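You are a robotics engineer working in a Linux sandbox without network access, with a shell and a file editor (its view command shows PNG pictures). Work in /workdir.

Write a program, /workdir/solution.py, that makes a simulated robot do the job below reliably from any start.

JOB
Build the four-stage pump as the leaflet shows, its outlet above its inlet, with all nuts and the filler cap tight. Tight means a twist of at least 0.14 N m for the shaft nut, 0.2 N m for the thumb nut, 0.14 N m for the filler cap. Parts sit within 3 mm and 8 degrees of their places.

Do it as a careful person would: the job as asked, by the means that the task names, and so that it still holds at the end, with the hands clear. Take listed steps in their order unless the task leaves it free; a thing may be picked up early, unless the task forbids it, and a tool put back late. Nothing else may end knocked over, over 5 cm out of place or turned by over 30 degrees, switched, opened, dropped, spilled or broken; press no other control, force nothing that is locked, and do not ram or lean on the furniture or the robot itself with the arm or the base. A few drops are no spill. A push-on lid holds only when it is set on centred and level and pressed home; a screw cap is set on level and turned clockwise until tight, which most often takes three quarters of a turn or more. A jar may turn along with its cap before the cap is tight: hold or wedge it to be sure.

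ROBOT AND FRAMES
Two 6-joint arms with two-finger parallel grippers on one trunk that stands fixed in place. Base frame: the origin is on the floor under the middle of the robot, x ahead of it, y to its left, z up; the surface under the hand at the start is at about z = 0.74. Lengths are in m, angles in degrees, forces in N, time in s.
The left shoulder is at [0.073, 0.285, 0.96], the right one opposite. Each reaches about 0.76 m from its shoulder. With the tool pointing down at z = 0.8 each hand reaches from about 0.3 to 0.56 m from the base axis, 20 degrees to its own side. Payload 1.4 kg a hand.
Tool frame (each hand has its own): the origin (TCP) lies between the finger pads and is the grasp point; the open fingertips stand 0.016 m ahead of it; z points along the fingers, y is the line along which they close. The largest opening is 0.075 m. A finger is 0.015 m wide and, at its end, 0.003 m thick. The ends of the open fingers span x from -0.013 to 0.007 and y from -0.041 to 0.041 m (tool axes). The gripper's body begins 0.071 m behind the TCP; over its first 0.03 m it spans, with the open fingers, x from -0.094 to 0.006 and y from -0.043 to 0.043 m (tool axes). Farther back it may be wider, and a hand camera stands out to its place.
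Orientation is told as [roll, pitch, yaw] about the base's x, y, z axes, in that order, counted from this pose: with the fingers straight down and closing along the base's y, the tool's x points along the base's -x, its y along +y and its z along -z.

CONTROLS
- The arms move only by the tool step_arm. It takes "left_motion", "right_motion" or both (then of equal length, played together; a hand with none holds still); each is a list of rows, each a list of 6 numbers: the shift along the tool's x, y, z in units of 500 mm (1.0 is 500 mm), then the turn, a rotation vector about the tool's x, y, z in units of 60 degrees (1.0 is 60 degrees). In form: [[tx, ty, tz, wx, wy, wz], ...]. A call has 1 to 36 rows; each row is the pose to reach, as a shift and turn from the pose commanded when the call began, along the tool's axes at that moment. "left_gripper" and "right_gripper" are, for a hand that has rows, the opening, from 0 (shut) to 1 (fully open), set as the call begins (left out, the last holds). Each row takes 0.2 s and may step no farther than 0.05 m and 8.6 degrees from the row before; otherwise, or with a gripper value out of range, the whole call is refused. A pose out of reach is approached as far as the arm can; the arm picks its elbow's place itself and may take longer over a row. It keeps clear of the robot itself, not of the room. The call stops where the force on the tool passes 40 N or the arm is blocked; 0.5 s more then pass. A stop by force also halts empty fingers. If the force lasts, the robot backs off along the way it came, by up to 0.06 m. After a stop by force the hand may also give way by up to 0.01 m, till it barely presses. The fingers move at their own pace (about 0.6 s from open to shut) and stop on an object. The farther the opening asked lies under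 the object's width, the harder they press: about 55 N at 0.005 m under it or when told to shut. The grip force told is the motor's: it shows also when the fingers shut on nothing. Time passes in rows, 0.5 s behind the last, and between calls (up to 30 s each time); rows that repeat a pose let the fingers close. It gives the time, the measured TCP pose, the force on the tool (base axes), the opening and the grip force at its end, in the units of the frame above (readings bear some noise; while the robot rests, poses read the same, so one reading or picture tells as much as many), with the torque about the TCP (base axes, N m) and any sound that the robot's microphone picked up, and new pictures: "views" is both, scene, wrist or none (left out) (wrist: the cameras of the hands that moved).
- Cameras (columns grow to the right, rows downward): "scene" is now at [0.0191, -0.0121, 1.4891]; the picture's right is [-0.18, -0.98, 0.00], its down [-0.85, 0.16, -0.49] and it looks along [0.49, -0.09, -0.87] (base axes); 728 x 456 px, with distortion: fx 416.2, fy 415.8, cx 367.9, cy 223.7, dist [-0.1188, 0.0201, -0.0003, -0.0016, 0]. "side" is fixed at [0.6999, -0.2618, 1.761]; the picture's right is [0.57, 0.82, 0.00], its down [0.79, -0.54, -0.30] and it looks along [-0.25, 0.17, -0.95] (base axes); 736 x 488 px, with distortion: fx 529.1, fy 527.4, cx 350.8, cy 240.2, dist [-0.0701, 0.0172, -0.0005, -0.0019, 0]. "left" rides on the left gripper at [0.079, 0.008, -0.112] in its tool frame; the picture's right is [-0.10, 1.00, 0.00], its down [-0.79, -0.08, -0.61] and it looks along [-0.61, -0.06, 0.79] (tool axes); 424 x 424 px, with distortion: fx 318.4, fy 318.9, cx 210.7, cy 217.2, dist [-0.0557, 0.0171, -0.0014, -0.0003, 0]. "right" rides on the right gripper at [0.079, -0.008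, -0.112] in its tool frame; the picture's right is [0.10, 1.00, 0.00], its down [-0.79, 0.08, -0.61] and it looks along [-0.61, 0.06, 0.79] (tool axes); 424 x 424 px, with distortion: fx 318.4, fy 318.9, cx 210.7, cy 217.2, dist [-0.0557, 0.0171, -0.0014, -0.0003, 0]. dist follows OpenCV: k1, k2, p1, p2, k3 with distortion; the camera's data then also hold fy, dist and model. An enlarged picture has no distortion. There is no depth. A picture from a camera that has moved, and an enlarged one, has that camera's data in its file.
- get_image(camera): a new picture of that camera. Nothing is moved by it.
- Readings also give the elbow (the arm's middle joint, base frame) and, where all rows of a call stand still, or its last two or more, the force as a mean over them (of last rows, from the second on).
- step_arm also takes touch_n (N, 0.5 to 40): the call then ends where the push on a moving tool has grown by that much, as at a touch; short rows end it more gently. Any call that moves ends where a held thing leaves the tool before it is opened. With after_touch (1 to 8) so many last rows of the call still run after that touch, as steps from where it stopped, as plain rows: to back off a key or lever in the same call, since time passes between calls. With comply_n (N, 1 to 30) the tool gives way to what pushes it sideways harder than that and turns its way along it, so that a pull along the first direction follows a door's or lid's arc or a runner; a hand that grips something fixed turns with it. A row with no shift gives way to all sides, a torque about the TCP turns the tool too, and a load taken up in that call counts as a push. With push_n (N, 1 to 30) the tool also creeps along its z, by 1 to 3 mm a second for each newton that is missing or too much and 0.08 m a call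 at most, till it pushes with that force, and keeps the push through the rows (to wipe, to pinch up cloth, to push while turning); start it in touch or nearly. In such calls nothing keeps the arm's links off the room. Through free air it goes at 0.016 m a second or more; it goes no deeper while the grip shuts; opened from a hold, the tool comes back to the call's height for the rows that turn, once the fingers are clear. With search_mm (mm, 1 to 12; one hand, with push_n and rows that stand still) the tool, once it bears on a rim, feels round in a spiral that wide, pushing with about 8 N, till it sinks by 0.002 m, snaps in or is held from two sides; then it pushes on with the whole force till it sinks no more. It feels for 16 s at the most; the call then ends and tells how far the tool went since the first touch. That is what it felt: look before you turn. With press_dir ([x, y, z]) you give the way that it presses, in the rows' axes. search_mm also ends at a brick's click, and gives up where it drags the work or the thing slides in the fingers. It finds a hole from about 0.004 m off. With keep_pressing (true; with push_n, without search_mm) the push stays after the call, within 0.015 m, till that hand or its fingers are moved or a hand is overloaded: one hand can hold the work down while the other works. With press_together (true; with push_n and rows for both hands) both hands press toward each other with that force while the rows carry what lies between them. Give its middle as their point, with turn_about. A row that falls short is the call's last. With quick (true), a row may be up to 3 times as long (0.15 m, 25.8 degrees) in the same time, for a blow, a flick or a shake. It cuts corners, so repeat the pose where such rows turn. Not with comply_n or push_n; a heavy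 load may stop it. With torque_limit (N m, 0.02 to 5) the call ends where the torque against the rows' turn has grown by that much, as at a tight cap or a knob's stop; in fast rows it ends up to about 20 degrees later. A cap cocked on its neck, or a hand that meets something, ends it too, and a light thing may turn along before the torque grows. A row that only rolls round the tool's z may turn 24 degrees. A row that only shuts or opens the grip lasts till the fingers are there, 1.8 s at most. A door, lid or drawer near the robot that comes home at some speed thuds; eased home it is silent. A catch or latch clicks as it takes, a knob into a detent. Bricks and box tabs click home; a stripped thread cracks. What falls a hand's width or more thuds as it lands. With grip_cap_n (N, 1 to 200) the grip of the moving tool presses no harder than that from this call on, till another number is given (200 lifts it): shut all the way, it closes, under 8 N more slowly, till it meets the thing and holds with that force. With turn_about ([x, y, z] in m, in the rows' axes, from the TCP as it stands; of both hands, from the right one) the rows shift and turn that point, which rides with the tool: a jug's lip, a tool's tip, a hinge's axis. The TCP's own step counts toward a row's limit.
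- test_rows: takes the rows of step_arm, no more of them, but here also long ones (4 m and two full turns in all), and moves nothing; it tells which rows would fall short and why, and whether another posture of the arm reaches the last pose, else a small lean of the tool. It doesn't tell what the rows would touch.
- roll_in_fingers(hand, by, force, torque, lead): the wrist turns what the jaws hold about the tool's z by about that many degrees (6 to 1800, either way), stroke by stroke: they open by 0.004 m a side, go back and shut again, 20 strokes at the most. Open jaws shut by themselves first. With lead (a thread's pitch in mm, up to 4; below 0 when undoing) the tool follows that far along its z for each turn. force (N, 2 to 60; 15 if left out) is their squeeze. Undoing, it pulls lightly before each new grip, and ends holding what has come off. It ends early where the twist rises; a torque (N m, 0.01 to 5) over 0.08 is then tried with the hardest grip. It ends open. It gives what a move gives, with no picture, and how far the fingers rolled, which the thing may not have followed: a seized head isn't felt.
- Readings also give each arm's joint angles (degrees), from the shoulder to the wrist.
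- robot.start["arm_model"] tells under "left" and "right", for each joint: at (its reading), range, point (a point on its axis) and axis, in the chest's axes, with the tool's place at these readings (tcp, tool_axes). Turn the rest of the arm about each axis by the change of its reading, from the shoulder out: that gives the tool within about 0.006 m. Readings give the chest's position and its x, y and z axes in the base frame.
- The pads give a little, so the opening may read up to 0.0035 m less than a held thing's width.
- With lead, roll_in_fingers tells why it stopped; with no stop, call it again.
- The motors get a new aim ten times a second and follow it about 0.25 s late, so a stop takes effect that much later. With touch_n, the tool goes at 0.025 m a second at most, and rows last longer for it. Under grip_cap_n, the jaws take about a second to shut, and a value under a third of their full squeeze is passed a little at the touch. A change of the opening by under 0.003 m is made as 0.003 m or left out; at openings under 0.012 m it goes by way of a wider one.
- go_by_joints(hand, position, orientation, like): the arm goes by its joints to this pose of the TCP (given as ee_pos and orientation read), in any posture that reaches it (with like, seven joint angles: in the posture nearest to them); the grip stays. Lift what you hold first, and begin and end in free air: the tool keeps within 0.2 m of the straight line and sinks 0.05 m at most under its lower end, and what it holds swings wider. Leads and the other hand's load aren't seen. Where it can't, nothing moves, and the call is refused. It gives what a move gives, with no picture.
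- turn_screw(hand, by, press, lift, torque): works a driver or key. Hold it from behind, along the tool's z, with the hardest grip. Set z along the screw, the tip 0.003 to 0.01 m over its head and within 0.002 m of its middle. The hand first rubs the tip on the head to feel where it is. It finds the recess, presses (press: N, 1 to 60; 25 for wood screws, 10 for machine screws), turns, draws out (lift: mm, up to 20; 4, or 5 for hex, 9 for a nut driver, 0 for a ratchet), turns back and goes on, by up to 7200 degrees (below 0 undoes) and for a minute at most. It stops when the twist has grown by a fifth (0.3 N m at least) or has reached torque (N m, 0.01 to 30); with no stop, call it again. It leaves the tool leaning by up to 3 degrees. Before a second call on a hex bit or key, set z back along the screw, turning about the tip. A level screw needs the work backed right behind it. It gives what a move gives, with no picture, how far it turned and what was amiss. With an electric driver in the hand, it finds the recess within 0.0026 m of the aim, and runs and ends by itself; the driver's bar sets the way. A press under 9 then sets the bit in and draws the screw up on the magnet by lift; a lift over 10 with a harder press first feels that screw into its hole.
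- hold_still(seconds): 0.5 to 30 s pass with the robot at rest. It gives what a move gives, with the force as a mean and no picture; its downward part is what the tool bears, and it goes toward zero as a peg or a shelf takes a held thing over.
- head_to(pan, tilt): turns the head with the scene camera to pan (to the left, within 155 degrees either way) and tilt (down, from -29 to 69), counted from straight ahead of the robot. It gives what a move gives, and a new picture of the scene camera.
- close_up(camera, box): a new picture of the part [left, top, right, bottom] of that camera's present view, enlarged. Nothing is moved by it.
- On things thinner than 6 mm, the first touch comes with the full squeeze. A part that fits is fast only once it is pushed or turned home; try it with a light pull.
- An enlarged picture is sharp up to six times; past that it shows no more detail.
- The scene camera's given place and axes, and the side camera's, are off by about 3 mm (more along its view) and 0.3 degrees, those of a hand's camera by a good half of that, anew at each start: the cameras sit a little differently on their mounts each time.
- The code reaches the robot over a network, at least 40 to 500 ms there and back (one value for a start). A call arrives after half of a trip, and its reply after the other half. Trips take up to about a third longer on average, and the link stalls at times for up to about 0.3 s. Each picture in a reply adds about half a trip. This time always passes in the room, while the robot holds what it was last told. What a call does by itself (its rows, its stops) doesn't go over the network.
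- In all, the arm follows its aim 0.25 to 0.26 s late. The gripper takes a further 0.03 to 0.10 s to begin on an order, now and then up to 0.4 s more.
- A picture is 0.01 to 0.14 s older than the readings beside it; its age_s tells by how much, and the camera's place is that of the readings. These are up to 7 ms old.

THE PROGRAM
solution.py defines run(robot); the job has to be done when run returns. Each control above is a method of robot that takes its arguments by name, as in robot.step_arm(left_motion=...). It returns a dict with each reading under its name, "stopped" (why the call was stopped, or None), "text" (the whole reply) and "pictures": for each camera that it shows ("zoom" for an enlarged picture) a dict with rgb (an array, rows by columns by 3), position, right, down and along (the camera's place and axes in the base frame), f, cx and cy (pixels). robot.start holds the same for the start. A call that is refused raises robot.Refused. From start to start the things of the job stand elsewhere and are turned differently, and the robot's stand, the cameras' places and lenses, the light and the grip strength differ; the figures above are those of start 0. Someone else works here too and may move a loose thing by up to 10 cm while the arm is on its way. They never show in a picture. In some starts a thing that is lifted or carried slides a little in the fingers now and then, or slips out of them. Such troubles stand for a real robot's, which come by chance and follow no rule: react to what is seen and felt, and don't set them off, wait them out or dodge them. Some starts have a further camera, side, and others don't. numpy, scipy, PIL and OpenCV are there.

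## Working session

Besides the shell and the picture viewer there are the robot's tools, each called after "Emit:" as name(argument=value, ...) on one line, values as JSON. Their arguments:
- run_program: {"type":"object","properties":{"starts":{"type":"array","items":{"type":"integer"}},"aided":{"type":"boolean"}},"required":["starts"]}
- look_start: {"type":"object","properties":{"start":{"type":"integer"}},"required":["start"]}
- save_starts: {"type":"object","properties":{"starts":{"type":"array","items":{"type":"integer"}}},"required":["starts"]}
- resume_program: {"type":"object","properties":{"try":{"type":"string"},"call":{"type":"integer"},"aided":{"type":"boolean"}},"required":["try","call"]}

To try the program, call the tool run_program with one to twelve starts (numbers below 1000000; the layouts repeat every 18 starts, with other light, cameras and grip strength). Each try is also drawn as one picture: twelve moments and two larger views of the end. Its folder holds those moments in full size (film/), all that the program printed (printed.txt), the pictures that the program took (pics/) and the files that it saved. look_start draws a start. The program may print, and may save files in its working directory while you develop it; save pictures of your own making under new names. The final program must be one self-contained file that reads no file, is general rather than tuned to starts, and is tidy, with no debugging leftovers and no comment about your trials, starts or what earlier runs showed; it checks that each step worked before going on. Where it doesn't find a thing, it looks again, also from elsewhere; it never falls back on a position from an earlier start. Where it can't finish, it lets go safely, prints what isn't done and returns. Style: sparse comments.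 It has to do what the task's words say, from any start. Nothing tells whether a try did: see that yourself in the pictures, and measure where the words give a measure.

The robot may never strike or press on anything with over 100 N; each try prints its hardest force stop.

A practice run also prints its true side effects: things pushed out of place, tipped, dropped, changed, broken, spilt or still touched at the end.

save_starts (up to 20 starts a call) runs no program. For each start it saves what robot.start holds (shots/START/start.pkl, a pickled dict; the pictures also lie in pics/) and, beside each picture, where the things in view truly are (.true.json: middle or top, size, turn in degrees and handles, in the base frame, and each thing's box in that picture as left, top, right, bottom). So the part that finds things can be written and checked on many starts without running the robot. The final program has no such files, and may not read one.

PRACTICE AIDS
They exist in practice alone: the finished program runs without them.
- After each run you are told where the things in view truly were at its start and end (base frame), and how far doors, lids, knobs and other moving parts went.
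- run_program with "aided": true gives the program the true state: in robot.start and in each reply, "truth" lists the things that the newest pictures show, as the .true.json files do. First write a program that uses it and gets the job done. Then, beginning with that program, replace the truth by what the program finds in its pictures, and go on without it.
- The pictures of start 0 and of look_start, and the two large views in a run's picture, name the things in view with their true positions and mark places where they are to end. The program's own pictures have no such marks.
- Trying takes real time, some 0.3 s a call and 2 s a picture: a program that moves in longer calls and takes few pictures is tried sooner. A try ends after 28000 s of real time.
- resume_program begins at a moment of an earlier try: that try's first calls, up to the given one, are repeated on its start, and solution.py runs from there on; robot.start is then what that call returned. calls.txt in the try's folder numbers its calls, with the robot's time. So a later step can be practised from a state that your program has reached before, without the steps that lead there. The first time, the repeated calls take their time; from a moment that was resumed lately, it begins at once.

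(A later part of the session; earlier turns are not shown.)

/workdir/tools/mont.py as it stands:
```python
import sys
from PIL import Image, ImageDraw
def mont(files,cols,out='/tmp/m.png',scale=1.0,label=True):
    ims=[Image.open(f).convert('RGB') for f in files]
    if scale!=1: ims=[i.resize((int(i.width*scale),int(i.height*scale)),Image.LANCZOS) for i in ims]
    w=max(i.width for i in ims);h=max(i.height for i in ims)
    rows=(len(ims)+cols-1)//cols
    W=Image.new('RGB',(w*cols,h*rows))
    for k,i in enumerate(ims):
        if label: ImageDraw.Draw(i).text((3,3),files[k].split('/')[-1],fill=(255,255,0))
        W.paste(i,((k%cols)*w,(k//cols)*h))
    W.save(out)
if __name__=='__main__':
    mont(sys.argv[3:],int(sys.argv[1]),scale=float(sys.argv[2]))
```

View /tmp/m1.png

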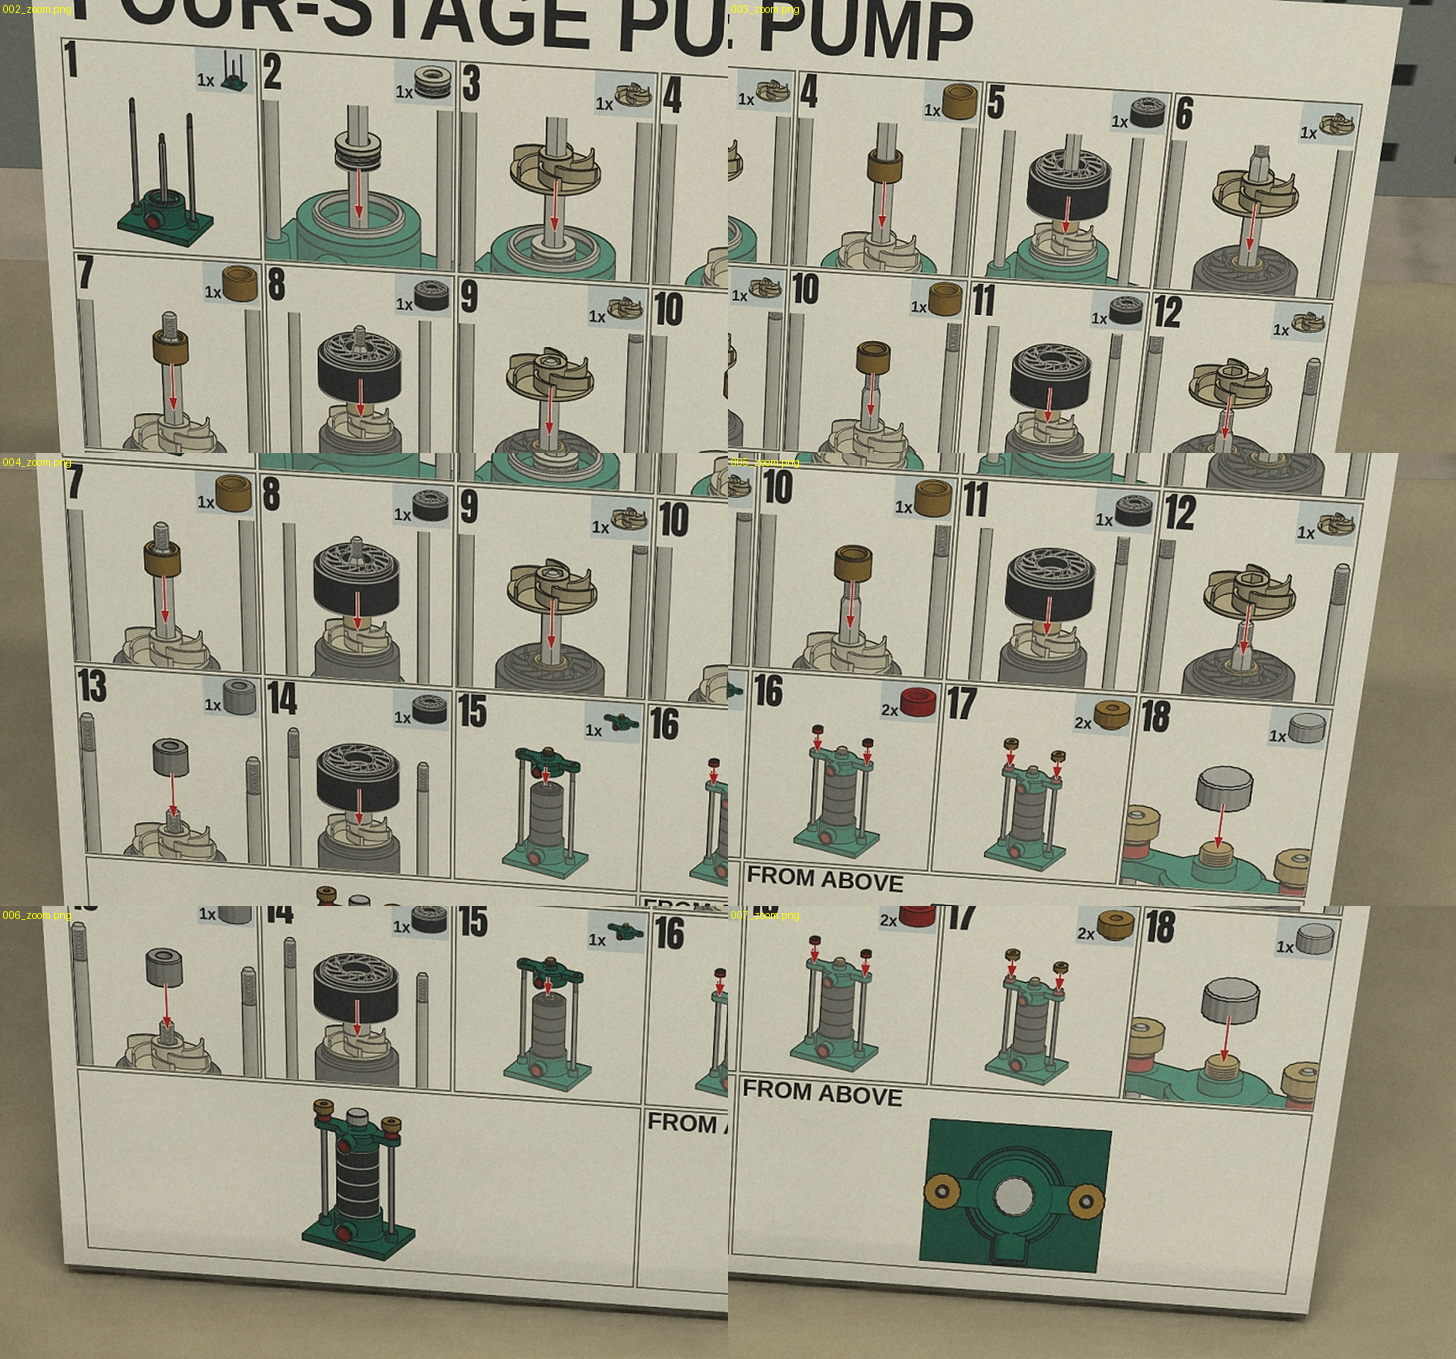

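View /tmp/m.png

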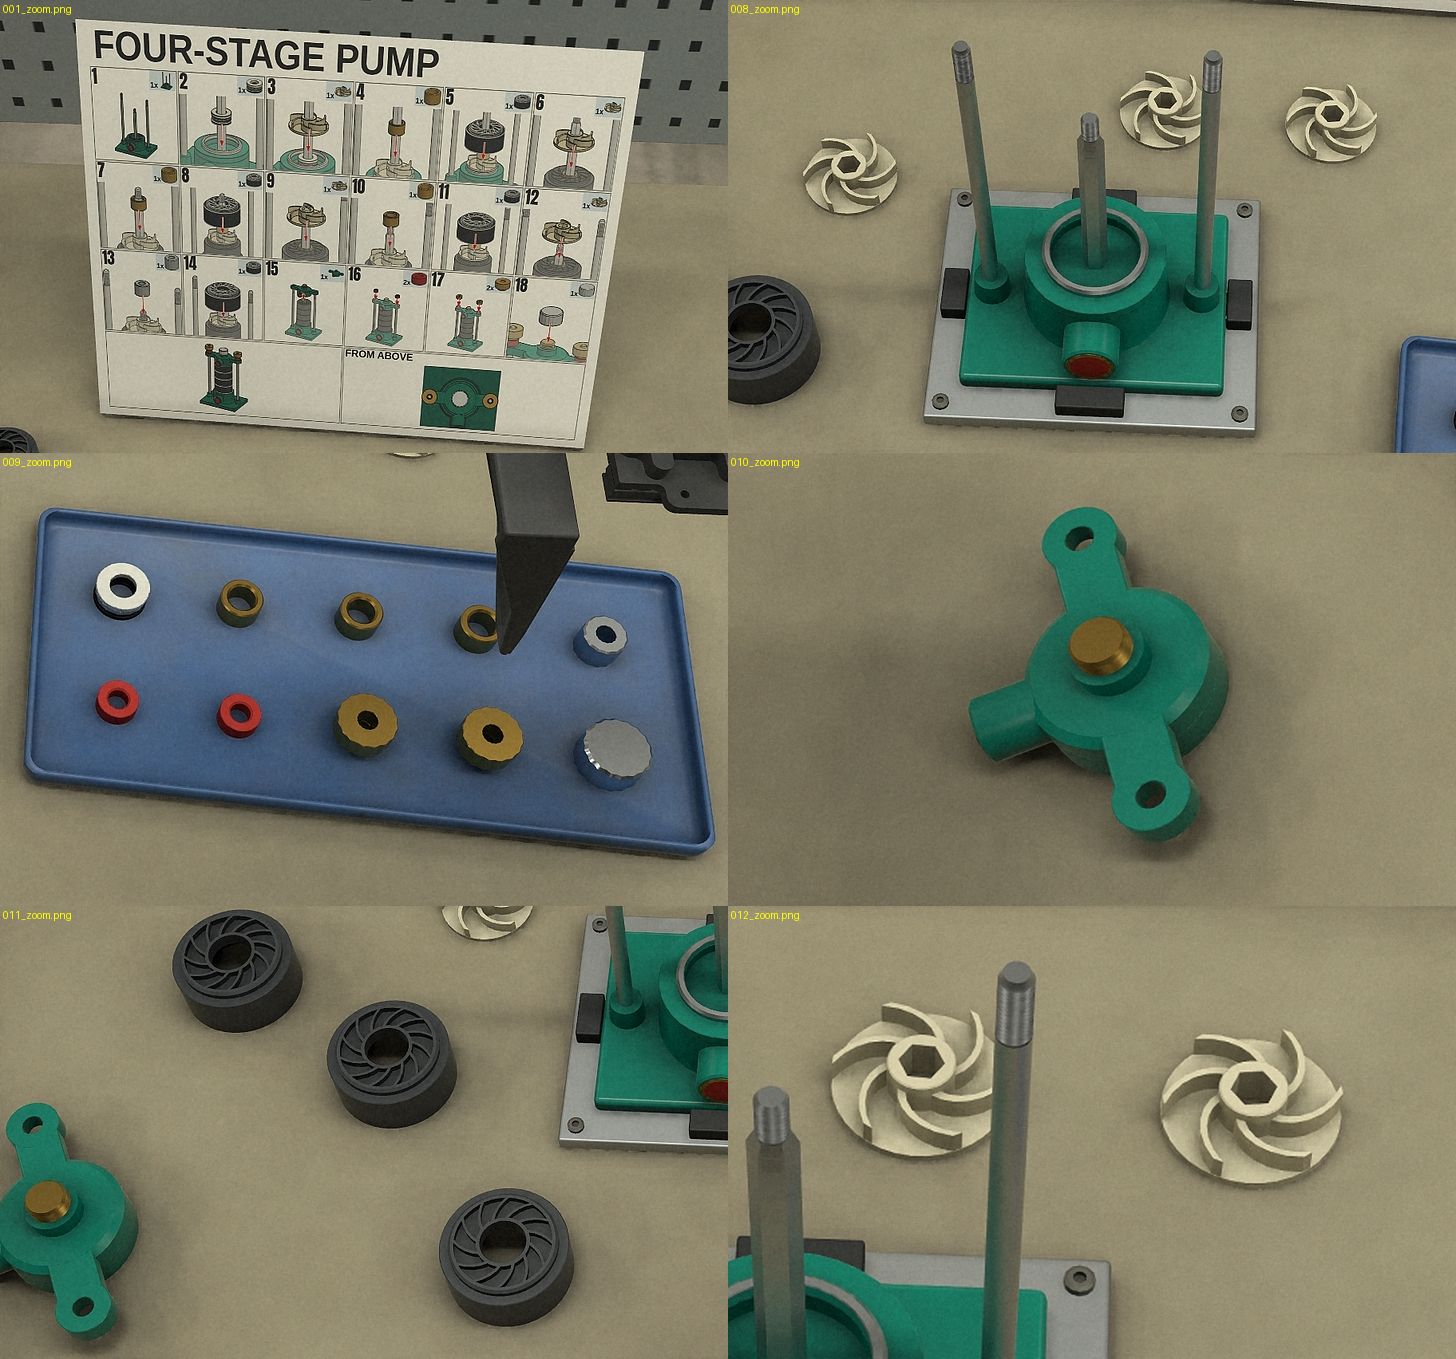

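```bash
cd /workdir; cat > solution.py <<'E'
import numpy as np, pickle, time
from scipy.spatial.transform import Rotation as Ro
R0=np.diag([-1.,1,-1])
def rot(o): return Ro.from_euler('xyz',o,degrees=True).as_matrix()@R0
def run(robot):
    print(robot.start.get('truth'))
    r=robot.start
    cmd={h:(np.array(r[h+'_ee_pos']),rot(r[h+'_orientation'])) for h in ('left','right')}
    def go(h,p,o,g=None,**k):
        p0,Ra=cmd[h]; Rb=rot(o); p=np.array(p,float)
        d=Ra.T@(p-p0); w=Ro.from_matrix(Ra.T@Rb).as_rotvec(degrees=True)
        n=int(max(np.linalg.norm(d)/0.04,np.linalg.norm(w)/7,0))+1
        rows=[list(d*(i+1)/n/0.5)+list(w*(i+1)/n/60) for i in range(n)]
        a={h+'_motion':rows}
        if g is not None: a[h+'_gripper']=g
        t=time.time()
        r=robot.step_arm(**a,**k)
        cmd[h]=(p,Rb)
        print('go',p,o,'->',r[h+'_ee_pos'],r[h+'_orientation'],r[h+'_joint angles'],r[h+'_ft_force'],r['stopped'],r['clock'],round(time.time()-t,2))
        return r
    for box in ([320,160,440,280],):
        pass
    r=go('right',[0.40,-0.05,1.02],[0,0,0],views='wrist')
    print(r['text']); print(r.get('truth'))
    for p,o in (([0.46,0.05,1.02],[0,0,0]),([0.46,0.05,0.98],[0,0,0]),([0.40,0.05,0.90],[0,0,0]),([0.40,0.05,0.85],[0,-30,0]),([0.40,-0.05,0.9],[0,-20,40])):
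        r=go('right',p,o,views='both')
        t=time.time()
        r=robot.close_up(camera='right',box=[100,50,324,274])
        print(time.time()-t, r['text'][:400], r['pictures']['zoom']['rgb'].shape)
    r=go('right',[0.35,-0.25,1.0],[0,0,0],g=0.0,views='wrist')
    r=robot.get_image(camera='side')
E
```

```text
(no output)
```

Emit:
run_program(starts=[6], aided=true)

```text
start 6: the program ran to its end; ended at 12 s after 13 calls; force stops 0; side effects: none; picture: runs/003_start6/film.png
truly, at the start (base frame, m): shaft seal middle [0.435, -0.132, 0.749], turned -94.0 degrees; impeller middle [0.609, -0.064, 0.746], turned -83.0 degrees; shaft sleeve middle [0.431, -0.185, 0.75], turned -94.0 degrees; diffuser middle [0.51, 0.296, 0.754], turned -83.0 degrees; impeller middle [0.543, -0.275, 0.746], turned -43.0 degrees; shaft sleeve middle [0.427, -0.238, 0.75], turned -94.0 degrees; diffuser middle [0.361, 0.143, 0.754], turned 180.0 degrees; impeller middle [0.613, 0.022, 0.746], turned 146.0 degrees; shaft sleeve middle [0.423, -0.291, 0.75], turned -94.0 degrees; diffuser middle [0.46, 0.211, 0.754], turned -164.0 degrees; impeller middle [0.565, 0.18, 0.746], turned -17.0 degrees; diffuser middle [0.639, 0.326, 0.754], turned -36.0 degrees; outlet head middle [0.364, 0.354, 0.76], turned -153.0 degrees; rod collar middle [0.381, -0.128, 0.748], turned -94.0 degrees; rod collar middle [0.377, -0.181, 0.748], turned -94.0 degrees; shaft nut middle [0.419, -0.344, 0.751], turned -94.0 degrees
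truly, at the end (base frame, m): shaft seal middle [0.435, -0.132, 0.749], turned -94.0 degrees; impeller middle [0.609, -0.064, 0.746], turned -83.0 degrees; shaft sleeve middle [0.431, -0.185, 0.75], turned -94.0 degrees; diffuser middle [0.51, 0.296, 0.754], turned -83.0 degrees; impeller middle [0.543, -0.275, 0.746], turned -43.0 degrees; shaft sleeve middle [0.427, -0.238, 0.75], turned -94.0 degrees; diffuser middle [0.361, 0.143, 0.754], turned 180.0 degrees; impeller middle [0.613, 0.022, 0.746], turned 146.0 degrees; shaft sleeve middle [0.423, -0.291, 0.75], turned -94.0 degrees; diffuser middle [0.46, 0.211, 0.754], turned -164.0 degrees; impeller middle [0.565, 0.18, 0.746], turned -17.0 degrees; diffuser middle [0.639, 0.326, 0.754], turned -36.0 degrees; outlet head middle [0.364, 0.354, 0.76], turned -153.0 degrees; rod collar middle [0.381, -0.128, 0.748], turned -94.0 degrees; rod collar middle [0.377, -0.181, 0.748], turned -94.0 degrees; shaft nut middle [0.419, -0.344, 0.751], turned -94.0 degrees
: 146.0, 'tilt': 0, 'foot_top_z': [0.74, 0.752]}, {'name': 'shaft sleeve', 'centre': [0.423, -0.291, 0.75], 'size': [0.019, 0.019, 0.012], 'yaw': -94.0, 'tilt': 0, 'foot_top_z': [0.744, 0.756]}, {'name': 'diffuser', 'centre': [0.46, 0.211, 0.754], 'size': [0.058, 0.058, 0.028], 'yaw': -164.0, 'tilt': 0, 'foot_top_z': [0.74, 0.768]}, {'name': 'impeller', 'centre': [0.565, 0.18, 0.746], 'size': [0.047, 0.047, 0.012], 'yaw': -17.0, 'tilt': 0, 'foot_top_z': [0.74, 0.752]}, {'name': 'diffuser', 'centre': [0.639, 0.326, 0.754], 'size': [0.058, 0.058, 0.028], 'yaw': -36.0, 'tilt': 0, 'foot_top_z': [0.74, 0.768]}, {'name': 'outlet head', 'centre': [0.364, 0.354, 0.76], 'size': [0.124, 0.075, 0.04], 'yaw': -153.0, 'tilt': 0, 'foot_top_z': [0.74, 0.78]}, {'name': 'rod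 collar', 'centre': [0.381, -0.128, 0.748], 'size': [0.018, 0.018, 0.008], 'yaw': -94.0, 'tilt': 0, 'foot_top_z': [0.744, 0.752]}, {'name': 'rod collar', 'centre': [0.377, -0.181, 0.748], 'size': [0.018, 0.018, 0.008], 'yaw': -94.0, 'tilt': 0, 'foot_top_z': [0.744, 0.752]}, {'name': 'shaft nut', 'centre': [0.419, -0.344, 0.751], 'size': [0.019, 0.019, 0.014], 'yaw': -94.0, 'tilt': 0, 'foot_top_z': [0.744, 0.758]}]
go [0.46 0.05 1.02] [0, 0, 0] -> [0.3701, -0.1171, 1.0029] [0.8, -0.4, -0.2] [27.1, 29.3, 0.0, 62.3, 87.7, 89.5, 27.3] [7.9, 5.2, 3.8] None 2.3 0.94
0.33529186248779297 1.86 times; it has an f, cx and cy of its own (424, 424, 3)
go [0.46 0.05 0.98] [0, 0, 0] -> [0.3697, -0.1156, 0.9614] [0.4, -0.1, -0.1] [27.4, 28.4, 0.0, 73.1, 78.2, 89.7, 27.5] [0.7, 0.0, 1.8] None 3.6 0.91
0.31587886810302734 1.86 times; it has an f, cx and cy of its own (424, 424, 3)
go [0.4  0.05 0.9 ] [0, 0, 0] -> [0.3103, -0.1152, 0.882] [0.5, -0.1, 0.0] [32.0, 19.7, 0.0, 104.1, 55.9, 89.6, 32.0] [4.0, 1.3, 1.0] None 5.2 0.95
0.3446359634399414 1.86 times; it has an f, cx and cy of its own (424, 424, 3)
go [0.4  0.05 0.85] [0, -30, 0] -> [0.31, -0.1134, 0.8306] [0.2, -29.9, -0.1] [42.2, 6.7, 0.0, 135.8, 14.3, 109.4, 38.1] [1.2, -0.8, 0.7] None 7.2 1.42
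0.37030911445617676 1.86 times; it has an f, cx and cy of its own (424, 424, 3)
go [ 0.4  -0.05  0.9 ] [0, -20, 40] -> [0.3076, -0.2144, 0.8785] [0.3, -20.5, 39.9] [17.5, -6.0, 0.0, 133.8, 33.2, 82.1, -21.1] [-2.1, 2.2, -2.5] None 9.4 1.14
0.3169417381286621 1.86 times; it has an f, cx and cy of its own (424, 424, 3)
go [ 0.35 -0.25  1.  ] [0, 0, 0] -> [0.2595, -0.4131, 0.9774] [0.6, -0.4, -0.2] [-25.3, -0.9, 0.0, 106.0, 74.8, 89.3, -25.1] [-4.0, 3.8, -2.9] None 11.8 0.73
```

```bash
cd /workdir; cut -c1-600 runs/003_start6/printed.txt | head -30; ls runs/003_start6/pics; python3 tools/mont.py 4 1 runs/003_start6/pics/*right.png
```

```text
[{'name': 'shaft seal', 'centre': [0.435, -0.132, 0.749], 'size': [0.024, 0.024, 0.011], 'yaw': -94.0, 'tilt': 0, 'foot_top_z': [0.744, 0.755]}, {'name': 'impeller', 'centre': [0.609, -0.064, 0.746], 'size': [0.047, 0.047, 0.012], 'yaw': -83.0, 'tilt': 0, 'foot_top_z': [0.74, 0.752]}, {'name': 'shaft sleeve', 'centre': [0.431, -0.185, 0.75], 'size': [0.019, 0.019, 0.012], 'yaw': -94.0, 'tilt': 0, 'foot_top_z': [0.744, 0.756]}, {'name': 'diffuser', 'centre': [0.51, 0.296, 0.754], 'size': [0.058, 0.058, 0.028], 'yaw': -83.0, 'tilt': 0, 'foot_top_z': [0.74, 0.768]}, {'name': 'impeller', 'centre':
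go [ 0.4  -0.05  1.02] [0, 0, 0] -> [0.3656, -0.1245, 1.0055] [0.6, -0.3, -0.1] [26.5, 27.5, 0.0, 64.4, 87.5, 89.6, 26.5] [4.4, 0.5, 1.2] None 1.4 0.74
clock: 1.4
left_ee_pos: [0.2876, 0.4199, 0.9787]
left_orientation: [0.8, 0.6, 0.0]
left_ft_force: [-0.9, -0.4, -0.5]
left_ft_torque: [0.02, 0.02, -0.01]
left_width: 0.075
left_gripper_force: 0.0
left_joint angles: [-23.3, 5.5, 0.0, 99.2, 75.5, 90.9, -23.3]
left_elbow: [0.1018, 0.3181, 1.2229]
right_ee_pos: [0.3656, -0.1245, 1.0055]
right_orientation: [0.6, -0.3, -0.1]
right_ft_force: [4.4, 0.5, 1.2]
right_ft_torque: [0.06, 0.06, 0.07]
right_width: 0.075
right_gripper_force: 0.0
right_joint angles: [26.5, 27.5, 0.0, 64.4, 87.5, 89.6, 26.5]
right_elbow: [0.1871, -0.237, 1.1941]
right hand out of reach, approached as far as the arm can: row 4 (row 4: joint 4 at its end (1 is at the shoulder); short by 0.008 m and 0.0 degrees)
right joints allow a turn about the tool's z of: [90.0, -150.0]
chest position: [-0.0002, 0.0, 0.9602]
chest axes: [[1.0, 0.0, 0.0], [0.0, 1.0, 0.0], [0.0, 0.0, 1.0]]
head pan, tilt: [2.8, 59.4]
[{'name': 'shaft seal', 'centre': [0.435, -0.132, 0.749], 'size': [0.024, 0.024, 0.011], 'yaw': -94.0, 'tilt': 0, 'foot_top_z': [0.744, 0.755]}, {'name': 'impeller', 'centre': [0.609, -0.064, 0.746], 'size': [0.047, 0.047, 0.012], 'yaw': -83.0, 'tilt': 0, 'foot_top_z': [0.74, 0.752]}, {'name': 'shaft sleeve', 'centre': [0.431, -0.185, 0.75], 'size': [0.019, 0.019, 0.012], 'yaw': -94.0, 'tilt': 0, 'foot_top_z': [0.744, 0.756]}, {'name': 'diffuser', 'centre': [0.51, 0.296, 0.754], 'size': [0.058, 0.058, 0.028], 'yaw': -83.0, 'tilt': 0, 'foot_top_z': [0.74, 0.768]}, {'name': 'impeller', 'centre':
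go [0.46 0.05 1.02] [0, 0, 0] -> [0.3701, -0.1171, 1.0029] [0.8, -0.4, -0.2] [27.1, 29.3, 0.0, 62.3, 87.7, 89.5, 27.3] [7.9, 5.2, 3.8] None 2.3 0.94
0.33529186248779297 1.86 times; it has an f, cx and cy of its own (424, 424, 3)
go [0.46 0.05 0.98] [0, 0, 0] -> [0.3697, -0.1156, 0.9614] [0.4, -0.1, -0.1] [27.4, 28.4, 0.0, 73.1, 78.2, 89.7, 27.5] [0.7, 0.0, 1.8] None 3.6 0.91
0.31587886810302734 1.86 times; it has an f, cx and cy of its own (424, 424, 3)
go [0.4  0.05 0.9 ] [0, 0, 0] -> [0.3103, -0.1152, 0.882] [0.5, -0.1, 0.0] [32.0, 19.7, 0.0, 104.1, 55.9, 89.6, 32.0] [4.0, 1.3, 1.0] None 5.2 0.95
000_left.json
000_left.png
000_right.json
000_right.png
000_scene.json
000_scene.png
000_side.json
000_side.png
001_right.json
001_right.png
002_right.json
002_right.png
002_scene.json
002_scene.png
003_zoom.json
003_zoom.png
004_right.json
004_right.png
004_scene.json
004_scene.png
005_zoom.json
005_zoom.png
006_right.json
006_right.png
006_scene.json
006_scene.png
007_zoom.json
007_zoom.png
008_right.json
008_right.png
008_scene.json
008_scene.png
009_zoom.json
009_zoom.png
010_right.json
010_right.png
010_scene.json
010_scene.png
011_zoom.json
011_zoom.png
012_right.json
012_right.png
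013_side.json
013_side.png
```

View /workdir/runs/003_start6/film.png

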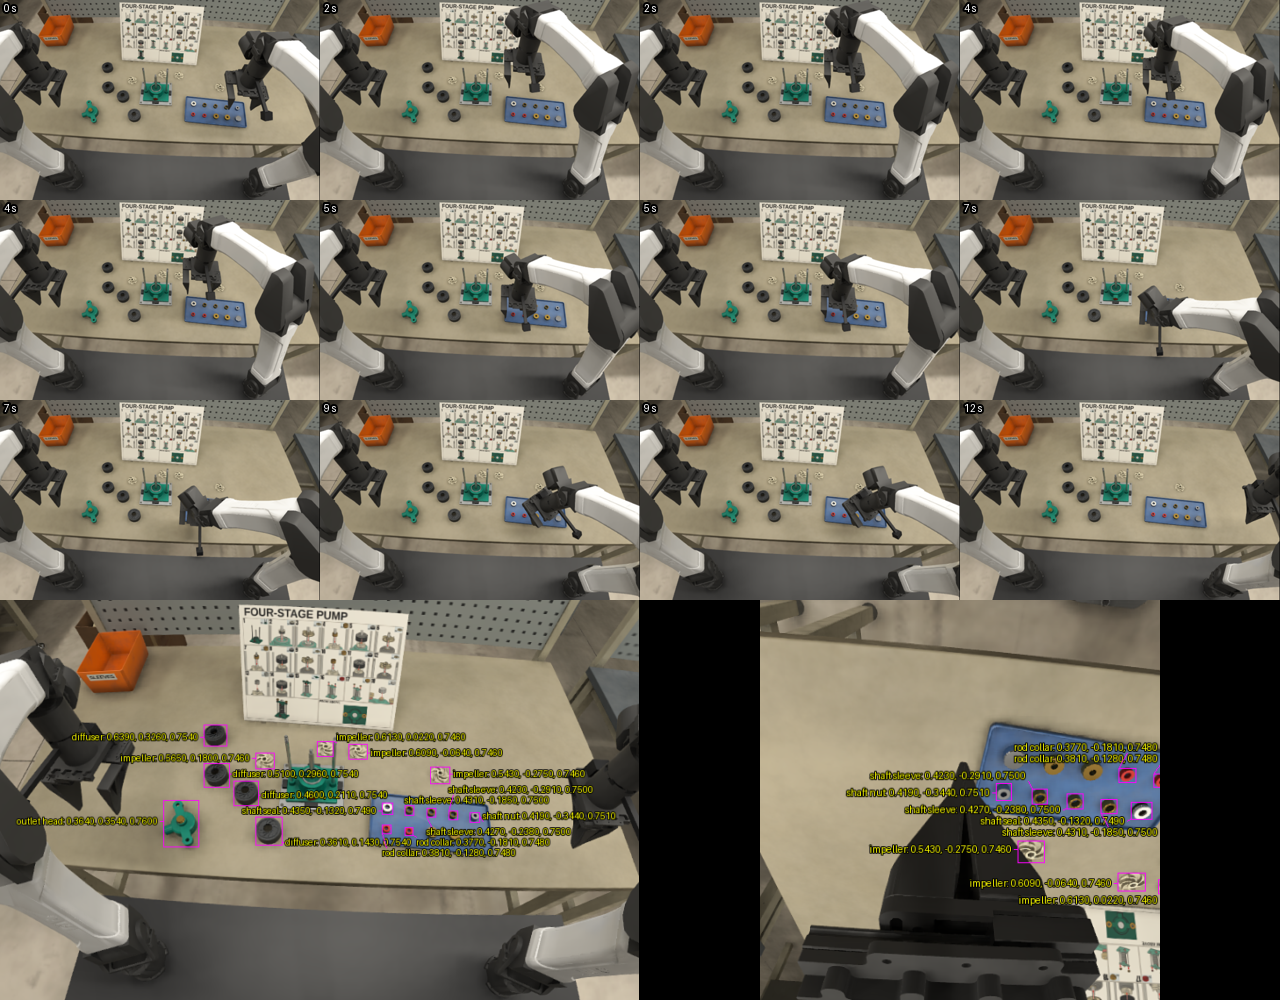

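```bash
cd /workdir; cat > tools/dev.py <<'E'
import numpy as np, json, pickle, cv2
from scipy.spatial.transform import Rotation as Ro
np.set_printoptions(precision=4,suppress=True,linewidth=180)
def loadpic(path):
    d=json.load(open(path.replace('.png','.json')))
    for k in ('position','right','down','along','dist'):
        if k in d: d[k]=np.array(d[k],float)
    d['rgb']=cv2.imread(path)[:,:,::-1].copy()
    return d
def ray(p,uv):
    uv=np.asarray(uv,float).reshape(-1,2)
    K=np.array([[p['f'],0,p['cx']],[0,p.get('fy',p['f']),p['cy']],[0,0,1]])
    n=cv2.undistortPoints(uv[:,None],K,p.get('dist',np.zeros(5)))[:,0]
    d=n[:,:1]*p['right']+n[:,1:]*p['down']+p['along']
    return d/np.linalg.norm(d,axis=1,keepdims=True)
def onz(p,uv,z):
    d=ray(p,uv); return p['position']+d*((z-p['position'][2])/d[:,2])[:,None]
def tri(obs):
    A=np.zeros((3,3));b=np.zeros(3)
    for p,uv in obs:
        d=ray(p,uv)[0];M=np.eye(3)-np.outer(d,d);A+=M;b+=M@p['position']
    return np.linalg.solve(A,b)
def start(i): return pickle.load(open(f'/workdir/shots/{i}/start.pkl','rb'))
E
cat > /tmp/a.py <<'E'
import sys; sys.path.insert(0,'/workdir/tools')
from dev import *
p=loadpic('runs/002_start6/pics/008_zoom.png')
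o=np.array([728,0])
scr=np.array([[964,199],[1245,210],[940,401],[1239,413]])-o
P=onz(p,scr,0.747);print(P,np.linalg.norm(P[0]-P[1]),np.linalg.norm(P[0]-P[2]))
c=P.mean(0);print(c)
ax=(P[0]-P[1]+P[2]-P[3]);ax/=np.linalg.norm(ax); n=np.array([ax[1],-ax[0],0])
for name,uv in dict(l=[961,46],s=[1089,118],r=[1214,56],ring=[1095,249],lb=[991,286],rb=[1202,294],lthread=[964,82],sthread=[1090,141]).items():
    d=ray(p,np.array(uv)-o)[0]; t=(c-p['position'])@n/(d@n); X=p['position']+t*d
    print(name,X,(X-c)@ax)
for i in (0,1,2):
    s=start(i)
    for h in ('left','right'):
        m=s['arm_model'][h]; P=np.array(m['point']);A=np.array(m['axis'])
        at=np.array(m['at'])
        tcp=np.array(m['tcp']);T=np.array(m['tool_axes']).T
        # bring to zero
        P=P.copy();A=A.copy()
        for j in range(7):
            if j==2: continue
            R=Ro.from_rotvec(-np.radians(at[j])*A[j]/np.linalg.norm(A[j])).as_matrix()
            P[j+1:]=(P[j+1:]-P[j])@R.T+P[j];A[j+1:]=A[j+1:]@R.T;tcp=R@(tcp-P[j])+P[j];T=R@T
        print(h,P.tolist().__len__());print(np.c_[P,A]);print(tcp,T.ravel())
    break
E
python3 /tmp/a.py
```

```text
[[ 0.5466  0.1228  0.747 ]
 [ 0.5468 -0.0179  0.747 ]
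 [ 0.4307  0.1222  0.747 ]
 [ 0.4312 -0.0178  0.747 ]] 0.1406720862352611 0.11590665805551228
[0.4888 0.0523 0.747 ]
l [0.4887 0.1015 0.9333] 0.04919392045983509
s [0.4888 0.052  0.8904] -0.00032500793904280314
r [0.4889 0.0013 0.9328] -0.05101034607418318
ring [0.4888 0.0521 0.7931] -0.000258531825866525
lb [0.4887 0.1029 0.7579] 0.05058095725639067
rb [0.4889 0.0018 0.7582] -0.05053297367613517
lthread [0.4887 0.1023 0.911 ] 0.049985483178499046
sthread [0.4888 0.052  0.8748] -0.0002916289980090278
left 7
[[ 0.06    0.3    -0.0409  0.      0.     -1.    ]
 [ 0.08    0.3     0.      0.      1.      0.    ]
 [ 0.08    0.3     0.      0.      0.      0.    ]
 [ 0.08    0.3     0.264   0.      1.      0.    ]
 [ 0.0201  0.3     0.509   0.      1.     -0.    ]
 [-0.0195  0.3001  0.5829 -1.      0.      0.0001]
 [ 0.02    0.2647  0.5828 -0.      1.      0.0001]]
[0.064  0.1337 0.5828] [ 1.      0.0001  0.      0.     -0.0001 -1.     -0.0001  1.     -0.0001]
right 7
[[ 0.06   -0.3    -0.0409  0.      0.      1.    ]
 [ 0.08   -0.2999  0.      0.      1.      0.    ]
 [ 0.08   -0.2999  0.      0.      0.      0.    ]
 [ 0.08   -0.3     0.264   0.      1.      0.    ]
 [ 0.02   -0.3     0.5089  0.      1.     -0.    ]
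 [-0.0195 -0.3     0.5828  1.     -0.      0.    ]
 [ 0.02   -0.2646  0.5828 -0.0001  1.     -0.    ]]
[ 0.064  -0.1337  0.5828] [ 1.      0.     -0.0001  0.0001 -0.      1.      0.     -1.     -0.    ]
```

```bash
cd /workdir; cat > /tmp/a.py <<'E'
import sys; sys.path.insert(0,'/workdir/tools')
from dev import *
# planar reach
L1=0.264;L2=np.hypot(0.06,0.245);a2=np.arctan2(-0.06,0.245)
def ik(r,z,lean):  # r from J1 axis of the wrist plane, tcp 0.044 inboard; lean>0 fingers outward
    s=np.radians(180-lean) # sum of pitches
    # frame at zero: x_loc=(cos s, -sin s), z_loc=(sin s, cos s)
    xl=np.array([np.cos(s),-np.sin(s)]);zl=np.array([np.sin(s),np.cos(s)])
    w=np.array([r-0.02,z-0.96])-zl*(0.0739+0.1663)-xl*0.044
    d=np.linalg.norm(w)
    c=(d*d-L1*L1-L2*L2)/(2*L1*L2)
    if abs(c)>1: return None
    e=np.arccos(c); q3=e-a2
    q2=np.arctan2(w[0],w[1])-np.arctan2(L2*np.sin(e),L1+L2*np.cos(e))
    return np.degrees([q2,q3,s-q2-q3])
print(ik(np.hypot(0.2711-0.06,0.3-0.0122),0.9816,0))
for lean in (0,3,5,10,15,20,30,45):
    print(lean,[(z,round(max([r for r in np.arange(0.2,0.8,0.002) if (q:=ik(r,z,lean)) is not None and q[2]<88]+[0]),3).__float__()) for z in (0.75,0.8,0.85,0.88,0.9,0.92,0.94,0.96,0.98,1.0)])
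for i in range(18):
    s=start(i)
    th={}
    for c in ('side','scene'):
        for t in json.load(open(f'shots/{i}/pics/000_{c}.true.json'))['things']: th[tuple(t['centre'])]=t
    p=s['pictures']['side']; hsv=cv2.cvtColor(p['rgb'],cv2.COLOR_RGB2HSV)
    m=((hsv[...,0]>70)&(hsv[...,0]<95)&(hsv[...,1]>110)&(hsv[...,2]>40)).astype(np.uint8)
    m=cv2.morphologyEx(m,cv2.MORPH_CLOSE,np.ones((5,5)))
    n,l,st,ce=cv2.connectedComponentsWithStats(m)
    k=1+np.argmax(st[1:,4]); b=onz(p,ce[k],0.765)[0]
    rl=lambda c:np.hypot(c[0]-0.06,c[1]-0.3); rr=lambda c:np.hypot(c[0]-0.06,c[1]+0.3)
    print(i,'base',b[:2].round(3),'rl %.3f rr %.3f'%(rl(b),rr(b)),len(th),'z',min(t['foot_top_z'][0] for t in th.values()))
    for nm in ('impeller','diffuser','outlet head','shaft seal','shaft nut'):
        print('    ',nm,' '.join('(%.2f,%.2f|%.2f %.2f)'%(*c[:2],rl(c),rr(c)) for c,t in th.items() if t['name']==nm),end='' if nm in('outlet head','shaft seal') else '\n')
E
python3 /tmp/a.py
```

```text
[29.6944 66.6707 83.6349]
0 [(0.75, 0.49), (0.8, 0.484), (0.85, 0.474), (0.88, 0.462), (0.9, 0.452), (0.92, 0.44), (0.94, 0.424), (0.96, 0.406), (0.98, 0.384), (1.0, 0.354)]
3 [(0.75, 0.502), (0.8, 0.498), (0.85, 0.486), (0.88, 0.476), (0.9, 0.468), (0.92, 0.456), (0.94, 0.444), (0.96, 0.426), (0.98, 0.406), (1.0, 0.38)]
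5 [(0.75, 0.512), (0.8, 0.506), (0.85, 0.494), (0.88, 0.486), (0.9, 0.478), (0.92, 0.468), (0.94, 0.454), (0.96, 0.44), (0.98, 0.42), (1.0, 0.398)]
10 [(0.75, 0.532), (0.8, 0.526), (0.85, 0.516), (0.88, 0.506), (0.9, 0.5), (0.92, 0.492), (0.94, 0.482), (0.96, 0.468), (0.98, 0.454), (1.0, 0.434)]
15 [(0.75, 0.554), (0.8, 0.548), (0.85, 0.538), (0.88, 0.528), (0.9, 0.522), (0.92, 0.514), (0.94, 0.504), (0.96, 0.494), (0.98, 0.482), (1.0, 0.466)]
20 [(0.75, 0.576), (0.8, 0.57), (0.85, 0.56), (0.88, 0.55), (0.9, 0.544), (0.92, 0.536), (0.94, 0.526), (0.96, 0.516), (0.98, 0.506), (1.0, 0.492)]
30 [(0.75, 0.616), (0.8, 0.612), (0.85, 0.604), (0.88, 0.594), (0.9, 0.588), (0.92, 0.58), (0.94, 0.572), (0.96, 0.564), (0.98, 0.552), (1.0, 0.54)]
45 [(0.75, 0.674), (0.8, 0.672), (0.85, 0.666), (0.88, 0.66), (0.9, 0.654), (0.92, 0.648), (0.94, 0.642), (0.96, 0.634), (0.98, 0.624), (1.0, 0.614)]
0 base [ 0.471 -0.051] rl 0.540 rr 0.481 16 z 0.74
     impeller (0.67,-0.29|0.85 0.61) (0.55,-0.26|0.74 0.49) (0.61,-0.17|0.73 0.56) (0.59,-0.39|0.87 0.54)
     diffuser (0.34,-0.00|0.41 0.41) (0.52,0.19|0.47 0.67) (0.51,0.09|0.50 0.60) (0.64,0.12|0.60 0.72)
     outlet head (0.35,0.17|0.32 0.55)     shaft seal (0.38,-0.22|0.61 0.33)     shaft nut (0.42,-0.43|0.81 0.38)
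1 base [ 0.499 -0.001] rl 0.532 rr 0.531 16 z 0.74
     impeller (0.57,-0.20|0.72 0.52) (0.60,-0.01|0.62 0.62) (0.36,-0.02|0.44 0.41) (0.62,-0.30|0.82 0.56)
     diffuser (0.39,0.38|0.34 0.76) (0.48,0.25|0.42 0.69) (0.60,0.21|0.55 0.74) (0.54,0.41|0.49 0.86)
     outlet head (0.36,0.22|0.31 0.60)     shaft seal (0.39,-0.18|0.58 0.35)     shaft nut (0.41,-0.39|0.78 0.36)
2 base [0.504 0.044] rl 0.512 rr 0.562 16 z 0.74
     impeller (0.53,-0.31|0.77 0.47) (0.58,-0.10|0.66 0.56) (0.33,0.05|0.37 0.44) (0.52,-0.23|0.71 0.47)
     diffuser (0.61,0.07|0.59 0.66) (0.52,0.37|0.47 0.81) (0.75,0.33|0.69 0.93) (0.59,0.19|0.54 0.72)
     outlet head (0.38,0.23|0.32 0.62)     shaft seal (0.39,-0.10|0.52 0.39)     shaft nut (0.37,-0.31|0.68 0.31)
3 base [0.497 0.1  ] rl 0.480 rr 0.592 16 z 0.74
     impeller (0.34,0.05|0.38 0.45) (0.52,-0.33|0.78 0.46) (0.60,0.02|0.61 0.63) (0.64,-0.12|0.72 0.60)
     diffuser (0.60,0.10|0.57 0.67) (0.50,0.48|0.48 0.90) (0.38,0.14|0.35 0.54) (0.46,0.29|0.40 0.71)
     outlet head (0.31,0.37|0.26 0.71)     shaft seal (0.39,-0.05|0.48 0.41)     shaft nut (0.40,-0.26|0.66 0.34)
4 base [ 0.757 -0.057] rl 0.783 rr 0.738 16 z 0.74
     impeller (0.34,0.17|0.30 0.55) (0.29,-0.25|0.59 0.23) (0.60,0.19|0.55 0.73) (0.62,0.04|0.61 0.65)
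     diffuser (0.55,0.41|0.50 0.86) (0.32,0.33|0.26 0.68) (0.34,0.05|0.38 0.45) (0.67,0.36|0.61 0.90)
     outlet head (0.45,0.29|0.39 0.70)     shaft seal (0.48,-0.04|0.54 0.49)     shaft nut (0.48,-0.26|0.70 0.43)
5 base [0.483 0.126] rl 0.458 rr 0.600 16 z 0.74
     impeller (0.64,0.14|0.60 0.73) (0.56,0.03|0.57 0.60) (0.64,0.03|0.64 0.67) (0.61,-0.04|0.65 0.61)
     diffuser (0.62,0.54|0.61 1.01) (0.65,0.43|0.60 0.94) (0.45,0.31|0.39 0.72) (0.39,0.42|0.36 0.80)
     outlet head (0.33,0.23|0.28 0.59)     shaft seal (0.38,-0.01|0.45 0.43)     shaft nut (0.40,-0.23|0.63 0.35)
6 base [0.496 0.041] rl 0.507 rr 0.554 16 z 0.74
     impeller (0.61,-0.06|0.66 0.60) (0.54,-0.28|0.75 0.48) (0.61,0.02|0.62 0.64) (0.56,0.18|0.52 0.70)
     diffuser (0.51,0.30|0.45 0.75) (0.36,0.14|0.34 0.54) (0.46,0.21|0.41 0.65) (0.64,0.33|0.58 0.85)
     outlet head (0.36,0.35|0.31 0.72)     shaft seal (0.43,-0.13|0.57 0.41)     shaft nut (0.42,-0.34|0.74 0.36)
7 base [0.377 0.128] rl 0.360 rr 0.532 16 z 0.74
     impeller (0.40,-0.05|0.49 0.43) (0.45,-0.20|0.64 0.41) (0.49,-0.08|0.57 0.48) (0.50,0.05|0.50 0.56)
     diffuser (0.53,0.22|0.47 0.70) (0.44,0.39|0.39 0.79) (0.27,0.47|0.27 0.80) (0.53,0.39|0.48 0.83)
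     outlet head (0.22,0.29|0.16 0.61)     shaft seal (0.28,-0.04|0.40 0.35)     shaft nut (0.29,-0.25|0.59 0.24)
8 base [0.577 0.03 ] rl 0.583 rr 0.613 16 z 0.74
     impeller (0.69,-0.14|0.76 0.65) (0.62,-0.24|0.78 0.56) (0.48,-0.03|0.53 0.50) (0.74,-0.28|0.89 0.68)
     diffuser (0.66,0.22|0.60 0.79) (0.43,0.12|0.41 0.56) (0.57,0.34|0.51 0.82) (0.71,0.40|0.66 0.96)
     outlet head (0.46,0.29|0.40 0.72)     shaft seal (0.53,-0.12|0.63 0.50)     shaft nut (0.51,-0.33|0.78 0.46)
9 base [0.538 0.049] rl 0.540 rr 0.592 16 z 0.74
     impeller (0.63,-0.14|0.72 0.59) (0.42,0.00|0.47 0.47) (0.66,0.05|0.65 0.69) (0.66,-0.25|0.82 0.60)
     diffuser (0.49,0.22|0.44 0.68) (0.66,0.22|0.60 0.79) (0.39,0.09|0.39 0.51) (0.76,0.32|0.70 0.93)
     outlet head (0.49,0.36|0.43 0.78)     shaft seal (0.48,-0.11|0.59 0.46)     shaft nut (0.51,-0.32|0.76 0.45)
10 base [0.358 0.323] rl 0.299 rr 0.691 16 z 0.74
     impeller (0.33,0.21|0.28 0.58) (0.50,-0.21|0.68 0.45) (0.60,-0.08|0.66 0.58) (0.62,-0.23|0.77 0.57)
     diffuser (0.65,0.09|0.62 0.71) (0.54,0.23|0.49 0.72) (0.65,0.45|0.61 0.95) (0.54,0.41|0.49 0.86)
     outlet head (0.35,0.32|0.30 0.69)     shaft seal (0.39,-0.04|0.47 0.42)     shaft nut (0.38,-0.25|0.63 0.33)
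11 base [0.349 0.067] rl 0.371 rr 0.467 16 z 0.74
     impeller (0.50,-0.18|0.65 0.46) (0.51,-0.29|0.74 0.45) (0.57,0.14|0.54 0.67) (0.58,-0.17|0.70 0.53)
     diffuser (0.47,0.16|0.43 0.61) (0.36,0.30|0.30 0.67) (0.52,0.24|0.46 0.71) (0.53,0.36|0.47 0.81)
     outlet head (0.34,0.07|0.36 0.46)     shaft seal (0.37,-0.15|0.55 0.34)     shaft nut (0.40,-0.36|0.75 0.35)
12 base [0.436 0.28 ] rl 0.376 rr 0.691 16 z 0.74
     impeller (0.54,-0.10|0.62 0.52) (0.54,-0.25|0.73 0.49) (0.69,-0.25|0.84 0.64) (0.33,0.06|0.36 0.45)
     diffuser (0.62,0.09|0.60 0.68) (0.47,0.46|0.44 0.87) (0.65,0.36|0.59 0.88) (0.30,0.36|0.25 0.70)
     outlet head (0.42,0.28|0.36 0.68)     shaft seal (0.38,-0.07|0.49 0.39)     shaft nut (0.40,-0.29|0.68 0.34)
13 base [0.478 0.033] rl 0.496 rr 0.535 16 z 0.74
     impeller (0.66,-0.14|0.74 0.62) (0.49,-0.33|0.76 0.44) (0.50,-0.10|0.60 0.48) (0.56,-0.41|0.87 0.51)
     diffuser (0.63,0.02|0.63 0.65) (0.60,0.29|0.54 0.80) (0.50,0.43|0.46 0.85) (0.32,0.07|0.35 0.45)
     outlet head (0.41,0.25|0.35 0.65)     shaft seal (0.40,-0.10|0.52 0.39)     shaft nut (0.40,-0.31|0.70 0.34)
14 base [0.371 0.12 ] rl 0.360 rr 0.523 16 z 0.74
     impeller (0.40,-0.06|0.50 0.42) (0.74,-0.34|0.94 0.68) (0.57,-0.27|0.76 0.51) (0.72,-0.23|0.85 0.67)
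     diffuser (0.41,0.28|0.35 0.68) (0.60,0.28|0.54 0.79) (0.54,0.17|0.49 0.67) (0.73,0.32|0.67 0.91)
     outlet head (0.38,0.14|0.36 0.54)     shaft seal (0.44,-0.17|0.60 0.40)     shaft nut (0.46,-0.38|0.78 0.41)
15 base [0.399 0.24 ] rl 0.344 rr 0.637 16 z 0.74
     impeller (0.62,-0.09|0.68 0.60) (0.54,0.20|0.49 0.69) (0.58,-0.30|0.79 0.52) (0.61,-0.21|0.75 0.55)
     diffuser (0.64,0.39|0.58 0.90) (0.35,0.11|0.34 0.50) (0.57,0.28|0.51 0.78) (0.61,0.01|0.62 0.63)
     outlet head (0.39,0.24|0.34 0.64)     shaft seal (0.40,-0.11|0.53 0.39)     shaft nut (0.37,-0.32|0.69 0.31)
16 base [0.5   0.143] rl 0.467 rr 0.624 16 z 0.74
     impeller (0.61,-0.02|0.63 0.62) (0.66,-0.20|0.78 0.61) (0.56,-0.18|0.69 0.51) (0.62,-0.11|0.69 0.59)
     diffuser (0.35,0.26|0.29 0.63) (0.32,0.10|0.33 0.47) (0.60,0.14|0.56 0.69) (0.58,0.47|0.55 0.93)
     outlet head (0.41,0.38|0.36 0.77)     shaft seal (0.38,-0.03|0.46 0.42)     shaft nut (0.41,-0.24|0.65 0.36)
17 base [0.581 0.079] rl 0.566 rr 0.644 16 z 0.74
     impeller (0.69,0.24|0.63 0.83) (0.62,-0.26|0.79 0.56) (0.61,-0.14|0.70 0.58) (0.76,-0.17|0.84 0.71)
     diffuser (0.57,0.29|0.51 0.78) (0.46,0.37|0.40 0.78) (0.58,0.41|0.54 0.89) (0.65,-0.04|0.68 0.65)
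     outlet head (0.42,0.10|0.41 0.54)     shaft seal (0.49,-0.04|0.55 0.50)     shaft nut (0.47,-0.25|0.69 0.41)
```

```bash
cd /workdir; python3 tools/mont.py 4 1 runs/003_start6/pics/{002_right,003_zoom,006_right,007_zoom,008_right,009_zoom,010_right,012_right}.png
```

```text
(no output)
```

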